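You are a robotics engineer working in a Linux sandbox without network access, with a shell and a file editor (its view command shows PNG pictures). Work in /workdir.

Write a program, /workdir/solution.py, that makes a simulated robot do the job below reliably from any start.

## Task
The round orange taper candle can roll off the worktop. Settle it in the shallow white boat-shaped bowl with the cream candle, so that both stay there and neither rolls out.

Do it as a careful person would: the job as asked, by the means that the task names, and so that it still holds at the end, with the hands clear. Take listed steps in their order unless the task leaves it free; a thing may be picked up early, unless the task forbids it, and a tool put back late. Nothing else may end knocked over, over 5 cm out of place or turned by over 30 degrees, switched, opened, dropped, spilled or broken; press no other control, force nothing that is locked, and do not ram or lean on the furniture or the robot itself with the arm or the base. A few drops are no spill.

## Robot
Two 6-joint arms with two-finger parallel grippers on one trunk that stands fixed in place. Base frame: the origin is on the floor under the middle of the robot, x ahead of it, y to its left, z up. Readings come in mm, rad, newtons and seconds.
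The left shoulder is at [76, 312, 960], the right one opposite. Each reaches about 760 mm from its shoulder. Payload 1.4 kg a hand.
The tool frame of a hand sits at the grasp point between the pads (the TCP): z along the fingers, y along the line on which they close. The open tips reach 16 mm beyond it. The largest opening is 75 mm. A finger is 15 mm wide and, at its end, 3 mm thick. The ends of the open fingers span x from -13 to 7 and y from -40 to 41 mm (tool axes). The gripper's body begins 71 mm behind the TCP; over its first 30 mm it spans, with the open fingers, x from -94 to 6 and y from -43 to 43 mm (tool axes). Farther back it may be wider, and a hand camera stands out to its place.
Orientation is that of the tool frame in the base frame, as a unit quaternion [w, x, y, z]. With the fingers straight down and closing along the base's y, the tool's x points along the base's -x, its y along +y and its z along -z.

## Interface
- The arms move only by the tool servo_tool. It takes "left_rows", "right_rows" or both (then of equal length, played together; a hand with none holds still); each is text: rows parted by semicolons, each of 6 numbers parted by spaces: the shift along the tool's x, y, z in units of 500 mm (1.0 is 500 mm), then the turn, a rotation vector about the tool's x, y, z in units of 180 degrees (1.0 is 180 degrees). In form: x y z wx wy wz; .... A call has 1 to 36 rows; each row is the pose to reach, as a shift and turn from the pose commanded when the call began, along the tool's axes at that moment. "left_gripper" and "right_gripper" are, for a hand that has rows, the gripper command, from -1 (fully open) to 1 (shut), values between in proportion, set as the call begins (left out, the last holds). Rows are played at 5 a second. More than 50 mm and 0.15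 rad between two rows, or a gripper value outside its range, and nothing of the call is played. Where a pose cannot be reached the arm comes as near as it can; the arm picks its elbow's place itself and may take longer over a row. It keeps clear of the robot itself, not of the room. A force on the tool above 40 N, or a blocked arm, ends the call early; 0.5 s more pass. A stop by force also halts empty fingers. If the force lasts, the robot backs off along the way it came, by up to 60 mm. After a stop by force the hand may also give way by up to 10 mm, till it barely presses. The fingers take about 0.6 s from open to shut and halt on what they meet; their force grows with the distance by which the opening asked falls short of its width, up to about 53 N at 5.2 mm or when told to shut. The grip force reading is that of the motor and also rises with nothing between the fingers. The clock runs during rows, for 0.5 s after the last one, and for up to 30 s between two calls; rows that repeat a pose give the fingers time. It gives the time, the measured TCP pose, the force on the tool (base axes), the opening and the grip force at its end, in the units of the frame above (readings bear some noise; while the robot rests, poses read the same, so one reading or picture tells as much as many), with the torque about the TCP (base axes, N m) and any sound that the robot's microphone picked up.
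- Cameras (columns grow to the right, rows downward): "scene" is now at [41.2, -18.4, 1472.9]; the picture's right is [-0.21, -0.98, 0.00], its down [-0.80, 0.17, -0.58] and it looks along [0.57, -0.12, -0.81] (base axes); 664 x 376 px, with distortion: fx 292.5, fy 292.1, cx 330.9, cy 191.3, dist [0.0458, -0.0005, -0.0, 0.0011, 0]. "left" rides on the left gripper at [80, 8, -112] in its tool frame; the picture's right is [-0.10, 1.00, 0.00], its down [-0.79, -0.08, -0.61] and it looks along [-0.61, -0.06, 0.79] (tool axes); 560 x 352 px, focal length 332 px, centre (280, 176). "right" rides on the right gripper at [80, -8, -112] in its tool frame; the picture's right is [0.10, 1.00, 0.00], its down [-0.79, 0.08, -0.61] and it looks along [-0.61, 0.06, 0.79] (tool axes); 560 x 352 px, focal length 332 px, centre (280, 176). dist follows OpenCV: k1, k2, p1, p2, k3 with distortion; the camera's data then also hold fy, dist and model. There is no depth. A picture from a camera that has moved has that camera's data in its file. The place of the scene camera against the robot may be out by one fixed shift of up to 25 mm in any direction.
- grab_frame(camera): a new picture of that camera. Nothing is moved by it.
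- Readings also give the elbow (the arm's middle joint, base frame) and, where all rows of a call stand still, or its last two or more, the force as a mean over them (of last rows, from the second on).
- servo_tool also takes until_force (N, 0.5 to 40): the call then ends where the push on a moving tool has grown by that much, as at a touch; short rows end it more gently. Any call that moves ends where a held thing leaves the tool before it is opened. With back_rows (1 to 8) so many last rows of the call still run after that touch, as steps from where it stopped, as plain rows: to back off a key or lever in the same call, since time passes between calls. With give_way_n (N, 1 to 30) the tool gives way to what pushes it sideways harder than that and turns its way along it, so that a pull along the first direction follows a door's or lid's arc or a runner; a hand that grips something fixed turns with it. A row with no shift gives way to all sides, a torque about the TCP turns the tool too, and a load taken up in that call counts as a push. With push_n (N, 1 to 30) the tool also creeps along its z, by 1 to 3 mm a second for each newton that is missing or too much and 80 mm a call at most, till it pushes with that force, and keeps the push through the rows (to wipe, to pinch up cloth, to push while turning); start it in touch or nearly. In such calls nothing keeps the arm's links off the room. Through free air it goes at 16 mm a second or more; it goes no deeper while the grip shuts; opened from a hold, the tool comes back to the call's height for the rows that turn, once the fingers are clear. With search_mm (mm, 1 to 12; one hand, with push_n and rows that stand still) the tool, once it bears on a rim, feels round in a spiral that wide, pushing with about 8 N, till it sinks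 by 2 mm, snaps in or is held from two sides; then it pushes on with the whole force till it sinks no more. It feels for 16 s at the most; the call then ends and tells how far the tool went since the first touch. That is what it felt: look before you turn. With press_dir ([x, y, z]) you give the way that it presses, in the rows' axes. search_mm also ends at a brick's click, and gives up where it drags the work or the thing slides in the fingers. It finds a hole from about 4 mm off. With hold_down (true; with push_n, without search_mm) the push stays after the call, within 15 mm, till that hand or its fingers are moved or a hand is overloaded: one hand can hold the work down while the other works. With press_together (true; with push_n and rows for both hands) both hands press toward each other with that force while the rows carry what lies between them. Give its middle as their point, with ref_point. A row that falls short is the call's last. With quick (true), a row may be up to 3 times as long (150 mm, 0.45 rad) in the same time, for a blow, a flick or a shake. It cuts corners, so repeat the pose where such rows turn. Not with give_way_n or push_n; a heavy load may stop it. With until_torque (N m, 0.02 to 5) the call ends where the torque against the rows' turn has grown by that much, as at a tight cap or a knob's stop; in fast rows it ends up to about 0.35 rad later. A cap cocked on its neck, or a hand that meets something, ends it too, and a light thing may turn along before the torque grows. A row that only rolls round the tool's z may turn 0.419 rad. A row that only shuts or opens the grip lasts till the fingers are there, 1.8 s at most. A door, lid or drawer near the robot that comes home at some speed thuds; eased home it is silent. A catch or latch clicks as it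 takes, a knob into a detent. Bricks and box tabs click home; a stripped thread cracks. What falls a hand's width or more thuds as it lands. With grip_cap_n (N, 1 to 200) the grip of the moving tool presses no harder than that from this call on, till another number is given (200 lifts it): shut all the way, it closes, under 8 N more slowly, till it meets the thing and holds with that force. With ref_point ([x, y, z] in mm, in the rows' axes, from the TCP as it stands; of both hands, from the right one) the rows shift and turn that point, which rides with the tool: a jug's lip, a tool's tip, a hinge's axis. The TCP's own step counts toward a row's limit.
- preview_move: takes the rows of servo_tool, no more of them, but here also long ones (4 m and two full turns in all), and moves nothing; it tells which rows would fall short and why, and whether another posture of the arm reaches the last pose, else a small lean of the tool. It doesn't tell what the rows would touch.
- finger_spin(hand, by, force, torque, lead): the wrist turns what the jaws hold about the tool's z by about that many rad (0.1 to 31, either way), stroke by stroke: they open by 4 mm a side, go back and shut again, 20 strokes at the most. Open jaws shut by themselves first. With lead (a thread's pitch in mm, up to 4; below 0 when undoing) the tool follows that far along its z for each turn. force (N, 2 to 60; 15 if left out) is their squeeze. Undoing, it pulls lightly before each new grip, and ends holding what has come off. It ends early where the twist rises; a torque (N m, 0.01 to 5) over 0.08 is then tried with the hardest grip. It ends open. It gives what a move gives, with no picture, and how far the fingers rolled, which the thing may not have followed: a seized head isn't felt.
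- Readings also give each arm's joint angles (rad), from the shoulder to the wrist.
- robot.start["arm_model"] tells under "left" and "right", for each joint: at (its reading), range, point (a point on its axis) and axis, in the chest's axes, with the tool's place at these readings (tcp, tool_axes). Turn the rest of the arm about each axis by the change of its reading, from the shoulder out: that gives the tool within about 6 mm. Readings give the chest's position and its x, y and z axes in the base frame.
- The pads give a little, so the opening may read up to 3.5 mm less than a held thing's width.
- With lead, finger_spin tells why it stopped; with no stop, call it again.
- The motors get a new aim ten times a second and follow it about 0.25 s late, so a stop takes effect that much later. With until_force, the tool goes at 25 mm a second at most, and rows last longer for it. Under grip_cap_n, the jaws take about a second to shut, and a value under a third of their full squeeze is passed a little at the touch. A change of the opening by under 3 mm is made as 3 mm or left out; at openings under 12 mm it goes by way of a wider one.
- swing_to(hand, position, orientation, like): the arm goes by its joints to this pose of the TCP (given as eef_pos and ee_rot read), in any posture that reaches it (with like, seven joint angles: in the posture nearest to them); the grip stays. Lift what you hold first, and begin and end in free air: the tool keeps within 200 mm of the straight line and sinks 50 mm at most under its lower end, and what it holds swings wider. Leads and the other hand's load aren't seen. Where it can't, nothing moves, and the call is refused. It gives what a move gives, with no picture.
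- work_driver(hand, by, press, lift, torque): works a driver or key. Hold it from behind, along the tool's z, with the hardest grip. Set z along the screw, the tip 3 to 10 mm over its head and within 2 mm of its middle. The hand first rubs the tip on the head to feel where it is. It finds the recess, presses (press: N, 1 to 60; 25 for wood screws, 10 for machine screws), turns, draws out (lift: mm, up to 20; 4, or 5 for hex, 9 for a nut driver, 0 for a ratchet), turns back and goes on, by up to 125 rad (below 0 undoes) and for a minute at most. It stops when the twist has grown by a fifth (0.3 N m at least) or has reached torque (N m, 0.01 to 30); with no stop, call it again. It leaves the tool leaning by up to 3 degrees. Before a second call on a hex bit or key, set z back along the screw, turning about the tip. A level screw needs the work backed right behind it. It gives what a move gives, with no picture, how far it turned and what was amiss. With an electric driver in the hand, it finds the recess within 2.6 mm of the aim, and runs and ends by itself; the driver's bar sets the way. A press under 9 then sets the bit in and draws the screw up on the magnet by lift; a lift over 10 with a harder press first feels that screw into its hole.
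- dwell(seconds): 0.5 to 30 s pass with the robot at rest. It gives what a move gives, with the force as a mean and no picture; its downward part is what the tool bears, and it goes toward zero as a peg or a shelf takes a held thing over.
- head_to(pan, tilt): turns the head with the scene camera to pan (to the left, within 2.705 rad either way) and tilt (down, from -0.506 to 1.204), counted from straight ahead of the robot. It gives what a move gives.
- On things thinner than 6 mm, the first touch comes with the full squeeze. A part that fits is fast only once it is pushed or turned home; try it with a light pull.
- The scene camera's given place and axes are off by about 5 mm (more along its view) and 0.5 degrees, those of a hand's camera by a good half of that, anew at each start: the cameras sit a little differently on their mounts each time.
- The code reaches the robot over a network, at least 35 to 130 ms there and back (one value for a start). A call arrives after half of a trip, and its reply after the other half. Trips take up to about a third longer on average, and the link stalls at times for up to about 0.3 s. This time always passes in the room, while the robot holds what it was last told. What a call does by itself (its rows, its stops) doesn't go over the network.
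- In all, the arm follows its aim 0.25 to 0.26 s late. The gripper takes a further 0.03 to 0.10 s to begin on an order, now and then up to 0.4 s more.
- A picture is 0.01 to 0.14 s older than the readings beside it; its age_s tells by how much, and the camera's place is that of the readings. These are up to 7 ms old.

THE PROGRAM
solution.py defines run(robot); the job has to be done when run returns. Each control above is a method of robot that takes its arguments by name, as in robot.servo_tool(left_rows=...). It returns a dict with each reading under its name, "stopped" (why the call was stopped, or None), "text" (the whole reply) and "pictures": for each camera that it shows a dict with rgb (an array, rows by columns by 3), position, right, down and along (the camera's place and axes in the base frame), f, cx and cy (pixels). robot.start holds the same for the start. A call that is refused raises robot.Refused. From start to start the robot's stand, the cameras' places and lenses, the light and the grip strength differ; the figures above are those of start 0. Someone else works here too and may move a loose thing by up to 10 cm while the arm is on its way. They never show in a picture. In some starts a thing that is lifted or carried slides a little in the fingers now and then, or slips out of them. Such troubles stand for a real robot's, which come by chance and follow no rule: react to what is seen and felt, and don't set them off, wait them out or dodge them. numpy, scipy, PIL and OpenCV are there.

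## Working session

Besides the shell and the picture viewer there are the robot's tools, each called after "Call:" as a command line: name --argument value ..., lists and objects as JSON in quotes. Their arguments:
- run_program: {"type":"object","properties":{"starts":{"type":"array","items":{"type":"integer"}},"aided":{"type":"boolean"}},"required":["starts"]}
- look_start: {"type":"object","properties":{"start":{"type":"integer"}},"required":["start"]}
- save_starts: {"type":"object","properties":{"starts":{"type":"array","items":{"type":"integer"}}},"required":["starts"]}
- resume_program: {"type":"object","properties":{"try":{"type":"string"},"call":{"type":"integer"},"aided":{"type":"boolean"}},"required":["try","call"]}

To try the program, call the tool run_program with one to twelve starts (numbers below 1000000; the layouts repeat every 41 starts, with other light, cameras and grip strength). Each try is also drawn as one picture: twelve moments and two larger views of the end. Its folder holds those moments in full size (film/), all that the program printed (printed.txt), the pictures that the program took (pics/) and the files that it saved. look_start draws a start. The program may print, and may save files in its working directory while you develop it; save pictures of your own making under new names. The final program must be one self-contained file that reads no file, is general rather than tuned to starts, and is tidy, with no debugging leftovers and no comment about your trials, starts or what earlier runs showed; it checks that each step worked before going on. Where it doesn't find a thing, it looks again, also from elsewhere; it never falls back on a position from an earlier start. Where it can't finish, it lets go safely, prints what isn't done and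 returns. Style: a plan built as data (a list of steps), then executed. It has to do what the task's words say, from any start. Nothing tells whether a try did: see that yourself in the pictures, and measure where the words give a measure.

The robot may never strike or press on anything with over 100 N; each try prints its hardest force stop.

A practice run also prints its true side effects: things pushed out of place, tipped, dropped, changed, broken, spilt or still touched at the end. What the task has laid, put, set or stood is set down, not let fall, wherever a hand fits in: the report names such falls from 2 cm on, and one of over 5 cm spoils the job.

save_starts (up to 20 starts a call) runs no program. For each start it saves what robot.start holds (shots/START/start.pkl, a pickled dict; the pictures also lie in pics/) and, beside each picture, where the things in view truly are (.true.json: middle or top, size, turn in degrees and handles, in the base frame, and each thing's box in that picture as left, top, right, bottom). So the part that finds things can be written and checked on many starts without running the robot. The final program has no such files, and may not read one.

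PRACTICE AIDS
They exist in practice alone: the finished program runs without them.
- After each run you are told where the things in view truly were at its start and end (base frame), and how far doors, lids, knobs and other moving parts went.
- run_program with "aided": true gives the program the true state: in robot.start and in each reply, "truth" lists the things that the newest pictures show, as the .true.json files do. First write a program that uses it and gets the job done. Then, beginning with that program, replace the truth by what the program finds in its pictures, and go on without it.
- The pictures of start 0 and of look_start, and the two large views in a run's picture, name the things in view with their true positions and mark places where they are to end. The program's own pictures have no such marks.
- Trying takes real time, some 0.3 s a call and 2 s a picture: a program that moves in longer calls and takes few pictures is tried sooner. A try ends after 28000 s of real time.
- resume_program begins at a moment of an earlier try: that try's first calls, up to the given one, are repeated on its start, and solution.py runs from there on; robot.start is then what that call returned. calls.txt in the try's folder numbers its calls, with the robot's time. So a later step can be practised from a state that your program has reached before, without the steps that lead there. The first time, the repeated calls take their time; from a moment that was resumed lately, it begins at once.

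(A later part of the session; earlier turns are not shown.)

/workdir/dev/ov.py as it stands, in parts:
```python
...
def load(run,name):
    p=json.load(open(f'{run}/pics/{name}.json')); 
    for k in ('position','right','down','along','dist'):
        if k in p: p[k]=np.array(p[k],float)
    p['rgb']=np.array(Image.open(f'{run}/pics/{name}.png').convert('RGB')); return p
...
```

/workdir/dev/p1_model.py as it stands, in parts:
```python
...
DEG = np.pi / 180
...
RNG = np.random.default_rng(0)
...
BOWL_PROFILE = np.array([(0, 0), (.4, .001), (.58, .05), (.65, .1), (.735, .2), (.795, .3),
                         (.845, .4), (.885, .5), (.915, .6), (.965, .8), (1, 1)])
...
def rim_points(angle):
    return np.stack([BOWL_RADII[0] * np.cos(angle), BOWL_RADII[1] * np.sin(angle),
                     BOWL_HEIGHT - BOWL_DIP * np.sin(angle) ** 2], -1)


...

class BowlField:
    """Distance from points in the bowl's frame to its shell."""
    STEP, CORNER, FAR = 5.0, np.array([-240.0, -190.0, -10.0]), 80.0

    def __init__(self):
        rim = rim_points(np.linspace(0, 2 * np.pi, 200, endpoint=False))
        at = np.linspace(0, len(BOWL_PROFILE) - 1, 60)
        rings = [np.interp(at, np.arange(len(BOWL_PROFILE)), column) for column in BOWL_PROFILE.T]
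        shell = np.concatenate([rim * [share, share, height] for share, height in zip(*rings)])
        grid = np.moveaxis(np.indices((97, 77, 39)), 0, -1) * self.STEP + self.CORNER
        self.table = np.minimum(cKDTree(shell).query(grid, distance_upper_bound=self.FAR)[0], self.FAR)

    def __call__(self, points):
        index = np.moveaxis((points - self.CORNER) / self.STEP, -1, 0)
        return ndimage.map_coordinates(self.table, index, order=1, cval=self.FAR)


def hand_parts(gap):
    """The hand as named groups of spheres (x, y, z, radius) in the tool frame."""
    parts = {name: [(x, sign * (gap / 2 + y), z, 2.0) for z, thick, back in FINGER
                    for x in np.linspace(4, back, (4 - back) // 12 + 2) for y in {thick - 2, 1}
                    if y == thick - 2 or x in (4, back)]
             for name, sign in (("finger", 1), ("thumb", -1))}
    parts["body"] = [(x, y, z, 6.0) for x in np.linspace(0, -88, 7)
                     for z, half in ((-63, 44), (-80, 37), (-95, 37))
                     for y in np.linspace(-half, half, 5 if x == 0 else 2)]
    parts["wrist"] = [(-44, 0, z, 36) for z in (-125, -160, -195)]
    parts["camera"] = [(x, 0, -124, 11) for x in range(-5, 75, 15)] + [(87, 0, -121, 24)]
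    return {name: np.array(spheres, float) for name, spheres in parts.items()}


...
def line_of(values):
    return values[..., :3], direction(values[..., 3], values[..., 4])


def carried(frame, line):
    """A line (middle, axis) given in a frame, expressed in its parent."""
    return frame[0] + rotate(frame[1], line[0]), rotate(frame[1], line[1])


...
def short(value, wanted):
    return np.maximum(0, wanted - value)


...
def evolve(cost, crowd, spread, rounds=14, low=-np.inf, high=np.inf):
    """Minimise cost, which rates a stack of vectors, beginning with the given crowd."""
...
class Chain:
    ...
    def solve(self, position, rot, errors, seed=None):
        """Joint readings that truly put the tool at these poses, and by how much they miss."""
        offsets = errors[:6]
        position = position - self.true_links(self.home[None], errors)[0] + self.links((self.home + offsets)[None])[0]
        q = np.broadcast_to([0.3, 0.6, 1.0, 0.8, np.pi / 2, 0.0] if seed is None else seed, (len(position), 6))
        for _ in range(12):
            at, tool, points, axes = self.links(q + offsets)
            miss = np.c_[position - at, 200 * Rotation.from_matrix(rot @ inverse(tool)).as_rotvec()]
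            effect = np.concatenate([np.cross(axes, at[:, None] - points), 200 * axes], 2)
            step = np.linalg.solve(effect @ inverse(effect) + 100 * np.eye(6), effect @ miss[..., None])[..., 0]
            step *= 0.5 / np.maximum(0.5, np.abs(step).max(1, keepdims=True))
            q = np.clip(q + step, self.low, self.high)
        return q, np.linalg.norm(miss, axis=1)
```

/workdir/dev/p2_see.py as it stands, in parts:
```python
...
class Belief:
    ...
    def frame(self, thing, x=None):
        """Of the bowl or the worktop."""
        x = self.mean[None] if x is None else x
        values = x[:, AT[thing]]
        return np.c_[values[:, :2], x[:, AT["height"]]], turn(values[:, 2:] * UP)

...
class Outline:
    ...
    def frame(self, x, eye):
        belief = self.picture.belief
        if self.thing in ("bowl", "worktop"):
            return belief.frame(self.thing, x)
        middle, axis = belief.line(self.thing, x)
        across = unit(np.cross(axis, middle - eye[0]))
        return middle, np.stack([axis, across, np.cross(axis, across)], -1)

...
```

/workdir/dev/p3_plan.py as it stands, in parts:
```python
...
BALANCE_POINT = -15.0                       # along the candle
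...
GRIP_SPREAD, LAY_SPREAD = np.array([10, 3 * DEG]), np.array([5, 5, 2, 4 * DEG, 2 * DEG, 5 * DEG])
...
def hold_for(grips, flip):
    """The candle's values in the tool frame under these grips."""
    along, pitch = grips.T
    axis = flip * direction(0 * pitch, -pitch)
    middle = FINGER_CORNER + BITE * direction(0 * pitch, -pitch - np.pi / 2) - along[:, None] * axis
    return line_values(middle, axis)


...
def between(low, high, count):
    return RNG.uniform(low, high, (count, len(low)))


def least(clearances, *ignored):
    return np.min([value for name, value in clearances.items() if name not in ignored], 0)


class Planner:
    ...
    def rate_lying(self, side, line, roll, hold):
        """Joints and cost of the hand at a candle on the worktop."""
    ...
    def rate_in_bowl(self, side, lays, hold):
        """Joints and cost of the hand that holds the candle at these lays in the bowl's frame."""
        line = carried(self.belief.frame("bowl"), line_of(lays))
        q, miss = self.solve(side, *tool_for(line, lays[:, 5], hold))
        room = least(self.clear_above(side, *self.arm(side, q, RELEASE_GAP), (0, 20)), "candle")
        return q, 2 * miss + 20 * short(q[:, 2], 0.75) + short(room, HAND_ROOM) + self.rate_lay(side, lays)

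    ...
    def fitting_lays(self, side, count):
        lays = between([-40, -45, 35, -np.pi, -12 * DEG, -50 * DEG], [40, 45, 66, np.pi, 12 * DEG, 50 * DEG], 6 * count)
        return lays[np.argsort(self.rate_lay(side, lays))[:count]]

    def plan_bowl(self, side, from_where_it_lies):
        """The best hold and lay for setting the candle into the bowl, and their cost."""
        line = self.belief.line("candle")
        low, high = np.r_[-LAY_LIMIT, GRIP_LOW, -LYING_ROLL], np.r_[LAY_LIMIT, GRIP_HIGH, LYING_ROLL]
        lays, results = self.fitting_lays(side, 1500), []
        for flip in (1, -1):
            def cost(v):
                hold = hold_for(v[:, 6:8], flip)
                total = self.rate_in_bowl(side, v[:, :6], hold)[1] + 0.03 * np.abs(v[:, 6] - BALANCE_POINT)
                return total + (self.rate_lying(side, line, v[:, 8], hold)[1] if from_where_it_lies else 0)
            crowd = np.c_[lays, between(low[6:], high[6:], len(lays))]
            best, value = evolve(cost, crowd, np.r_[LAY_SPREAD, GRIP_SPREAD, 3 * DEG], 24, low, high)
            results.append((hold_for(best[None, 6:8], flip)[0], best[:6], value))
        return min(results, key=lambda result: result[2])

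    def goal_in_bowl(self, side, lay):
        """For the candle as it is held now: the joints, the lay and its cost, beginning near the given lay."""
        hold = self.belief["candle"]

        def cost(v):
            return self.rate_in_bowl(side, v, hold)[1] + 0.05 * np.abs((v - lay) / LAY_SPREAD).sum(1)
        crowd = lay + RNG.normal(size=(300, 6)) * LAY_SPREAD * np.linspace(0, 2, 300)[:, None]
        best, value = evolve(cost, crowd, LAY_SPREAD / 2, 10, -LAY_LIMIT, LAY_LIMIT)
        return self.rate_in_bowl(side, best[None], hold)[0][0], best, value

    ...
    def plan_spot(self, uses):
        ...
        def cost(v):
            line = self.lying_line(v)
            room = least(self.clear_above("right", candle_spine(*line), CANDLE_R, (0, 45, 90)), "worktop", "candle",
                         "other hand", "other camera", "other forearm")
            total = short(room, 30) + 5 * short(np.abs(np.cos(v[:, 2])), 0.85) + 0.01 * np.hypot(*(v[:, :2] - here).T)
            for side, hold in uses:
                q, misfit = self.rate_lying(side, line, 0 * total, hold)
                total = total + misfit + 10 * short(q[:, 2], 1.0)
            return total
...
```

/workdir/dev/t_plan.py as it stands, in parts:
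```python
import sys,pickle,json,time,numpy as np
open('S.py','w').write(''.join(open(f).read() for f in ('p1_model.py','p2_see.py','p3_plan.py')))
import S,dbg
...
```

```bash
cd /workdir/dev; python - <<'E'
s=open('p1_model.py').read()
a=s.index('class BowlField:'); b=s.index('def hand_parts')
s=s[:a]+'''class BowlField:
    """Distance from points in the bowl's frame to its shell, from a table for one quarter."""
    STEP, SHAPE, FAR = 4.0, (72, 60, 58), 125.0

    def __init__(self):
        rim = rim_points(np.linspace(0, np.pi / 2, 70))
        at = np.linspace(0, len(BOWL_PROFILE) - 1, 70)
        rings = [np.interp(at, np.arange(len(BOWL_PROFILE)), column) for column in BOWL_PROFILE.T]
        shell = np.concatenate([rim * [share, share, height] for share, height in zip(*rings)])
        nodes = np.moveaxis(np.indices(self.SHAPE), 0, -1) * self.STEP
        self.table = np.minimum(cKDTree(shell).query(nodes, distance_upper_bound=self.FAR)[0], self.FAR)

    def __call__(self, points):
        index = np.moveaxis(np.abs(points) / self.STEP, -1, 0)
        return ndimage.map_coordinates(self.table, index, order=1, cval=self.FAR)


'''+s[b:]
s=s.replace('''            step = np.linalg.solve(effect @''','''            wish = (effect @ miss[..., None])[..., 0]
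            effect[(q <= self.low) & (wish < 0) | (q >= self.high) & (wish > 0)] = 0
            step = np.linalg.solve(effect @''')
open('p1_model.py','w').write(s)
s=open('p3_plan.py').read()
a=s.index('        lays, results = self.fitting_lays'); b=s.index('    def goal_in_bowl')
s=s[:a]+'''        spread = np.r_[LAY_SPREAD, GRIP_SPREAD, 3 * DEG]

        def search(flip, crowd, rounds):
            def cost(v):
                hold = hold_for(v[:, 6:8], flip)
                total = self.rate_in_bowl(side, v[:, :6], hold)[1] + 0.02 * np.abs(v[:, 6] - BALANCE_POINT)
                return total + (self.rate_lying(side, line, v[:, 8], hold)[1] if from_where_it_lies else 0)
            best, value = evolve(cost, crowd, spread, rounds, low, high)
            return value, flip, best

        lays = self.fitting_lays(side, 2400)
        crowd = np.c_[lays, between(low[6:], high[6:], len(lays))]
        forward = carried(self.belief.frame("bowl"), line_of(lays))[1] @ [1, 0.4, 0] < 0
        families = [search(flip, crowd[(forward == (flip > 0)) & (np.abs(crowd[:, 6] - along) < 24)], 7)
                    for flip in (1, -1) for along in (-60, -12, 36)]
        value, flip, best = min((search(flip, around(best, spread, 200), 18)
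                                 for _, flip, best in sorted(families, key=lambda result: result[0])[:3]),
                                key=lambda result: result[0])
        return hold_for(best[None, 6:8], flip)[0], best[:6], value

'''+s[b:]
s=s.replace('''def least(''','''def around(centre, spread, count):
    return centre + RNG.normal(size=(count, len(centre))) * spread * np.linspace(0, 2, count)[:, None]


def least(''')
s=s.replace('''        crowd = lay + RNG.normal(size=(300, 6)) * LAY_SPREAD * np.linspace(0, 2, 300)[:, None]
        best, value = evolve(cost, crowd, LAY_SPREAD / 2,''','''        best, value = evolve(cost, around(lay, LAY_SPREAD, 300), LAY_SPREAD / 2,''')
s=s.replace('5 * short(np.abs(np.cos(v[:, 2])), 0.85)','100 * short(np.abs(np.cos(v[:, 2])), 0.93)')
s=s.replace('12 * DEG, 50 * DEG], 6 * count)','12 * DEG, 50 * DEG], 5 * count)')
open('p3_plan.py','w').write(s)
E
(python t_plan.py "[0,1,5]" > /tmp/a.txt &  sleep 2; python t_plan.py "[2,11,11]" >/tmp/b.txt; wait); cat /tmp/a.txt /tmp/b.txt
```

```text
start 0 [585.0, -108.0, 967.0] 0.8
 view [27.3  9.5 62.6 71.6 98.3 86.6] [[ 425.   -89.3 1153.9]] 0.2
 route [[-2.6 17.  37.5 50.8 44.8 50.1 69.8 65.4 74.7 75. ]] 1.3
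 plan 1 hold [ 27.8   0.  -11.2   0.  -40. ] lay [  11.4  -16.1   53.9 -174.2   -1.3   27. ] cost 6.7 -0.0 6.3 [ 22.6  39.1  63.6  29.4  84.2 -42.8] [ 53.2  56.1  37.4  52.9 117.2  48. ] {'bowl': 18, 'cream': 25} 11.5
 plan 1 hold [ 27.4   0.  -10.9   0.  -40. ] lay [  6.1 -17.5  53.9 184.5   2.6  25.8] cost 6.6 -0.0 6.3 [ 22.7  42.3  56.3  37.5  86.1 -42.7] [ 53.3  56.   37.6  52.8 117.3  48.1] {'bowl': 18, 'cream': 19} 12.3
 plan 0 hold [ 24.3   0.   -1.2   0.  -27.7] lay [  17.1  -25.7   48.2 -174.1  -10.    22.6] cost -0.4 -0.6 192.0 [ 21.6  46.   49.2  41.4  85.  -38.5] [ 54.5  57.2  35.5  62.6 119.5  43.6] {'bowl': 19, 'cream': 18} 8.5
 spot [  75.   324.8 -158.5] 1.1 0.9
 shift right [-57.    0.   58.3   0.  -39. ] 2.7 1.4
 shift left [ 15.7   0.    3.2   0.  -27.9] 0.0 1.5
start 1 [635.0, -208.0, 967.0] 0.9
 view [ 20.1 -12.8  85.3  59.6 110.1 -80.6] [[ 405.6 -277.8 1198.3]] 0.2
 route [[20.2 40.3 47.8 57.7 53.  54.9 72.6 74.9 71.1 72.6]] 1.3
 plan 1 hold [ 31.1   0.   -9.    0.  -33.9] lay [  11.2  -26.6   46.8 -175.8   -7.    29.5] cost -0.3 -0.7 0.0 [ 10.6  46.   53.7  31.6  79.7 -48.9] [ 41.2  51.2  43.7  54.9 109.7  37. ] {'bowl': 18, 'cream': 18} 10.6
 plan 1 hold [ 30.8   0.   -8.4   0.  -33.2] lay [ 12.4 -25.4  47.7 190.4  -4.4  31.3] cost -0.2 -0.6 0.0 [ 10.7  46.2  52.8  34.3  77.9 -55.4] [ 40.8  50.8  44.5  54.5 108.5  37.2] {'bowl': 19, 'cream': 19} 10.7
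 plan 0 hold [ 30.    0.   -2.9   0.  -25.5] lay [  15.1  -24.4   48.3 -167.6   -5.2   34.1] cost -0.3 -0.6 9.1 [ 13.   48.   48.7  38.4  85.5 -56.4] [37.7 54.2 36.9 61.  98.1 38.1] {'bowl': 25, 'cream': 18} 7.3
 spot [  75.   337.4 -158.5] 0.9 0.8
 shift right [ 13.7   0.    1.9   0.  -36.5] 0.0 1.3
 shift left [ 12.9   0.    1.4   0.  -39.8] 0.0 1.3
start 5 [635.0, -158.0, 967.0] 0.8
 view [ 31.1 -11.8  80.   65.5 117.4 -77.9] [[ 385.3 -237.9 1218.5]] 0.2
 route [[-7.6 13.8 35.  46.3 55.6 56.9 79.  78.3 79.  79. ]] 1.3
 plan 1 hold [ 27.5   0.  -10.9   0.  -40. ] lay [   6.3  -16.2   53.9 -174.8    3.    31.3] cost 3.2 -0.0 2.8 [ 16.8  48.6  47.6  37.5  84.4 -50.8] [ 46.2  55.8  37.9  51.7 114.9  40.4] {'bowl': 18, 'cream': 18} 10.6
 plan 1 hold [ 28.    0.  -11.4   0.  -40. ] lay [   7.6  -16.5   53.8 -173.6    2.1   34.1] cost 3.3 -0.0 2.9 [ 17.1  45.7  54.3  31.3  84.7 -52.7] [ 46.2  56.1  37.4  51.8 114.9  40.4] {'bowl': 18, 'cream': 19} 10.6
 plan 0 hold [ 25.4   0.    0.2   0.  -23.7] lay [  19.3  -23.7   48.8 -170.    -9.7   34.5] cost -0.3 -0.5 317.4 [ 18.2  50.8  44.2  37.5  90.4 -49. ] [42.1 69.8 35.5 77.1 99.5 41.8] {'bowl': 25, 'cream': 19} 7.3
 spot [ 75.  291.9 201.5] 2.0 0.8
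 shift right [ 12.5   0.    1.7   0.  -40. ] 0.0 1.2
 shift left [ 13.    0.    1.5   0.  -39.3] 0.0 1.3
start 2 [685.0, -208.0, 967.0] 0.9
 view [ 11.5  -2.1  70.9  63.3 100.7 -82.1] [[ 450.6 -295.9 1209.9]] 0.2
 route [[55.1 56.7 57.  58.1 53.8 49.8 56.8 64.4 72.9 71.9]] 1.4
 plan 1 hold [-19.4   0.   28.4   0.  -40. ] lay [-17.  -32.4  62.5 162.9  -7.1   8.4] cost 16.4 15.6 0.0 [  0.6  51.5  38.7  45.1  71.  -29.5] [ 44.6  44.7  57.7  45.4 117.6  36.4] {'cabinet': 17, 'bowl': 11, 'cream': 11} 11.8
 plan 1 hold [ 29.4   0.  -12.6   0.  -40. ] lay [  12.9  -16.7   53.6 -172.1   -2.2   38.1] cost 3.5 -0.0 3.1 [ 10.7  53.9  43.1  29.2  78.4 -57.4] [ 38.4  56.8  36.6  49.4 110.4  33.6] {'bowl': 18, 'cream': 24} 11.9
 plan 0 hold [ 32.    0.  -10.7   0.  -35.3] lay [  14.   -24.8   48.1 -170.7   -5.7   40.5] cost -0.1 -0.6 13.0 [ 11.   54.1  44.8  25.7  80.9 -57.5] [ 35.9  56.9  35.5  50.6 102.3  35.5] {'bowl': 18, 'cream': 21} 8.2
 spot [  75.   336.4 -158.5] 0.9 0.9
 shift right [ 12.8   0.    1.4   0.  -40. ] 0.0 1.4
 shift left [-57.3   0.   59.4   0.  -39.5] 2.7 1.3
start 11 [685.0, -158.0, 967.0] 0.9
 view [ 23.7  -4.2  77.8  57.4 110.8 -84.4] [[ 445.8 -239.4 1206.3]] 0.2
 route [[27.6 37.6 51.7 61.1 58.6 49.6 59.8 71.9 72.9 73.1]] 1.3
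 plan 1 hold [-42.1   0.   47.5   0.  -40. ] lay [-23.  -22.4  58.3 164.3   2.4  13.2] cost 21.5 19.2 0.9 [  7.1  48.3  40.   53.   81.4 -31.8] [ 50.8  52.1  44.2  54.6 120.8  42.6] {'cabinet': 4, 'bowl': 17, 'cream': 3} 10.6
 plan 1 hold [-39.3   0.   45.1   0.  -40. ] lay [-14.2 -24.8  55.3 161.3  -5.7  -2.9] cost 15.6 13.5 0.8 [  2.9  50.5  40.8  48.2  66.4 -21.1] [ 50.5  53.   42.5  55.2 120.7  42.3] {'cabinet': 7, 'bowl': 9, 'cream': 6} 10.5
 plan 0 hold [ 35.    0.  -15.3   0.  -38. ] lay [  18.1  -23.3   49.4 -167.9   -8.    41.6] cost 0.1 -0.5 313.3 [ 15.3  55.5  44.4  20.5  79.4 -55.4] [ 40.2  71.1  35.5  60.3 106.5  38.4] {'bowl': 18, 'cream': 18} 7.2
 spot [ 75.  301.7 201.5] 1.3 0.8
 shift right [-56.3   0.   59.4   0.  -40. ] 2.7 1.3
 shift left [-57.5   0.   58.4   0.  -38.9] 2.7 1.3
start 11 [685.0, -158.0, 967.0] 0.9
 view [ 20.9  -1.6  71.5  62.4 107.3 -81.4] [[ 447.6 -249.  1211.4]] 0.2
 route [[27.6 36.9 50.7 64.2 57.2 47.9 67.4 71.5 68.6 70.5]] 1.3
 plan 1 hold [-30.4   0.   37.6   0.  -40. ] lay [-10.  -29.6  56.8 163.2  -9.9  -1.6] cost 16.6 13.3 2.2 [  2.9  51.4  41.8  42.4  64.3 -21.7] [ 49.3  54.9  39.2  55.5 119.5  41.5] {'cabinet': 8, 'bowl': 10, 'cream': 7} 10.5
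 plan 1 hold [-33.2   0.   40.    0.  -40. ] lay [ -5.  -28.3  54.4 165.  -10.4  -1.8] cost 16.3 13.3 1.7 [  2.6  51.8  41.9  42.2  62.5 -23.1] [ 49.8  55.3  38.3  56.8 120.4  41.6] {'cabinet': 5, 'bowl': 8, 'cream': 5} 10.4
 plan 0 hold [ 25.5   0.   -2.2   0.  -28.4] lay [  26.1  -18.9   53.3 -162.9  -12.7   43. ] cost 0.2 -0.1 328.7 [ 16.   54.   45.1  22.7  82.5 -56. ] [ 40.3  69.4  35.5  71.7 103.8  38. ] {'bowl': 18, 'cream': 20} 7.1
 spot [ 75.  287.2 201.6] 4.8 0.8
 shift right [-56.6   0.   59.    0.  -39.7] 2.7 1.3
 shift left [-56.9   0.   59.9   0.  -40. ] 2.7 1.2
```

```bash
cd /workdir; sed -n 1,30p runs/004_start0/printed.txt; sed -n 1,6p runs/004_start0/calls.txt | cut -c1-400; python -c "
import pickle
log=pickle.load(open('runs/004_start0/log.pkl','rb')); print(log[13][2]['text']); print(log[15][2]['text'])"
```

```text
right [-0.01 -0.01  0.01  0.   -0.    0.  ] None [ 0.3 -0.  -0.4]
right [ 0.    0.01 -0.02  0.   -0.   -0.  ] None [-0.   0.2 -0.2]
right [ 0.   -0.    0.01 -0.01  0.   -0.01] None [-0.3 -0.1 -0.1]
right [ 0.   -0.01  0.01 -0.    0.01  0.01] None [-0.1  0.7 -0.2]
right [-0.01 -0.01 -0.    0.   -0.02 -0.  ] None [ 0.1 -0.1 -0.8]
right [-0.    0.02  0.01 -0.01  0.   -0.01] None [ 0.2 -0.2  0.1]
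right [ 0.    0.01 -0.02  0.01 -0.01  0.  ] None [-0.2  0.6 -0.3]
right [ 0.01 -0.    0.02 -0.    0.02 -0.  ] None [-0.2  0.  -0.4]
right [-0.   -0.01  0.01 -0.   -0.01  0.  ] None [-0.  -0.5  0.3]
right [ 0.01 -0.    0.01 -0.02  0.01  0.02] None [ 0.4  0.3 -0.2]
right [-0.01 -0.01  0.01  0.01 -0.02 -0.01] None [-0.  -0.2 -0.1]
right [ 0.    0.   -0.02  0.    0.    0.02] None [ 0.3 -0.1  0. ]
right [-0.01 -0.01  0.01 -0.02 -0.02 -0.  ] None [-0.4  0.2  0.2]
right [ 0.    0.01 -0.01  0.01 -0.    0.  ] None [ 0.3 -0.3 -0.5]
right [ 0.02  0.01 -0.01  0.01  0.02  0.  ] None [ 0.1 -0.1  0.4]
right [-0.    0.03 -0.04  0.02  0.   -0.02] None [ 0.1 -0.2  0. ]
right [-0.01 -0.02  0.03 -0.01 -0.02  0.01] None [-0.   0.   0.4]
right [ 0.   -0.01  0.01 -0.01  0.01  0.  ] None [-0.1  0.3 -0.3]
right [-0.    0.01 -0.    0.01  0.   -0.02] None [-0.4  0.3 -0.1]
right [ 0.   -0.01  0.   -0.   -0.    0.  ] None [ 0.1 -0.3  0.1]
right [-0.01  0.01 -0.02  0.01 -0.01  0.  ] None [ 0.  -0.2 -0.1]
right [ 0.01 -0.02  0.02 -0.02  0.01  0.01] None [ 0.2 -0.2 -0.5]
right [-0.01  0.01 -0.01  0.01 -0.01 -0.01] None [ 0.   0.1 -0.1]
right [ 0.   -0.01  0.02 -0.01  0.01  0.02] None [0.1 0.6 0.4]
right [ 0.    0.02 -0.   -0.01  0.   -0.  ] None [ 0.1 -0.4 -0.1]
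right [ 0.    0.   -0.01  0.03 -0.01  0.01] None [ 0.3  0.4 -0. ]
right [ 0.   -0.   -0.   -0.01  0.02 -0.01] None [-0.4  0.2  0.2]
right [-0.01  0.02 -0.01  0.   -0.01 -0.  ] None [ 0.4  0.3 -0.1]
-1 74.9 0.0
-0.5 56.0 0.0
1 5.4 s servo_tool
2 12.9 s servo_tool
3 13.0 s grab_frame
4 17.0 s servo_tool
5 17.0 s grab_frame
6 20.0 s servo_tool
t: 66.6
left_eef_pos: [236.5, 462.7, 1034.4]
left_ee_rot: [-0.001, -0.003, 1.0, 0.005]
left_wrist_force: [0.0, 0.5, -0.3]
left_mean force: [0.05, 0.07, -0.14]
left_ft_torque: [-0.03, 0.0, 0.0]
left_finger_gap: 74.9
left_finger_force: 0.0
left_joint angles: [-0.632, 0.023, 0.0, 1.585, 1.529, 1.58, -0.625]
left_elbow: [81.2, 315.1, 1224.1]
right_eef_pos: [493.9, -96.1, 1123.8]
right_ee_rot: [0.224, 0.176, 0.937, 0.201]
right_wrist_force: [5.6, 1.9, 4.5]
right_mean force: [2.29, 0.96, 1.44]
right_ft_torque: [-0.07, 0.07, -0.01]
right_finger_gap: 74.9
right_finger_force: 0.0
right_joint angles: [0.335, 0.656, 0.0, 0.431, 1.452, 1.45, 0.744]
right_elbow: [230.9, -239.8, 1169.1]
right joints allow a turn about the tool's z of: [1.222, -0.175]
chest position: [-0.0, -0.0, 960.0]
chest axes: [[1.0, 0.0, 0.0], [0.0, 1.0, 0.0], [0.0, 0.0, 1.0]]
head pan, tilt: [-0.208, 0.951]
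t: 73.8
left_eef_pos: [236.4, 462.7, 1034.4]
left_ee_rot: [-0.001, -0.003, 1.0, 0.005]
left_wrist_force: [-0.3, -0.4, -0.1]
left_mean force: [-0.01, -0.04, 0.04]
left_ft_torque: [0.0, 0.0, -0.01]
left_finger_gap: 74.9
left_finger_force: 0.1
left_joint angles: [-0.632, 0.023, 0.0, 1.585, 1.529, 1.58, -0.625]
left_elbow: [81.2, 315.1, 1224.1]
right_eef_pos: [530.8, -140.1, 1138.8]
right_ee_rot: [-0.207, 0.795, -0.533, 0.202]
right_wrist_force: [-1.6, -0.4, -1.5]
right_mean force: [3.12, 1.36, 2.86]
right_ft_torque: [0.03, 0.0, -0.04]
right_finger_gap: 74.9
right_finger_force: 0.0
right_joint angles: [0.463, 0.616, 0.0, 0.511, 1.443, 1.712, -1.539]
right_elbow: [213.8, -223.0, 1176.1]
right joints allow a turn about the tool's z of: [0.0, -0.349]
chest position: [-0.0, -0.0, 960.0]
chest axes: [[1.0, 0.0, 0.0], [0.0, 1.0, 0.0], [0.0, 0.0, 1.0]]
head pan, tilt: [-0.208, 0.951]
```

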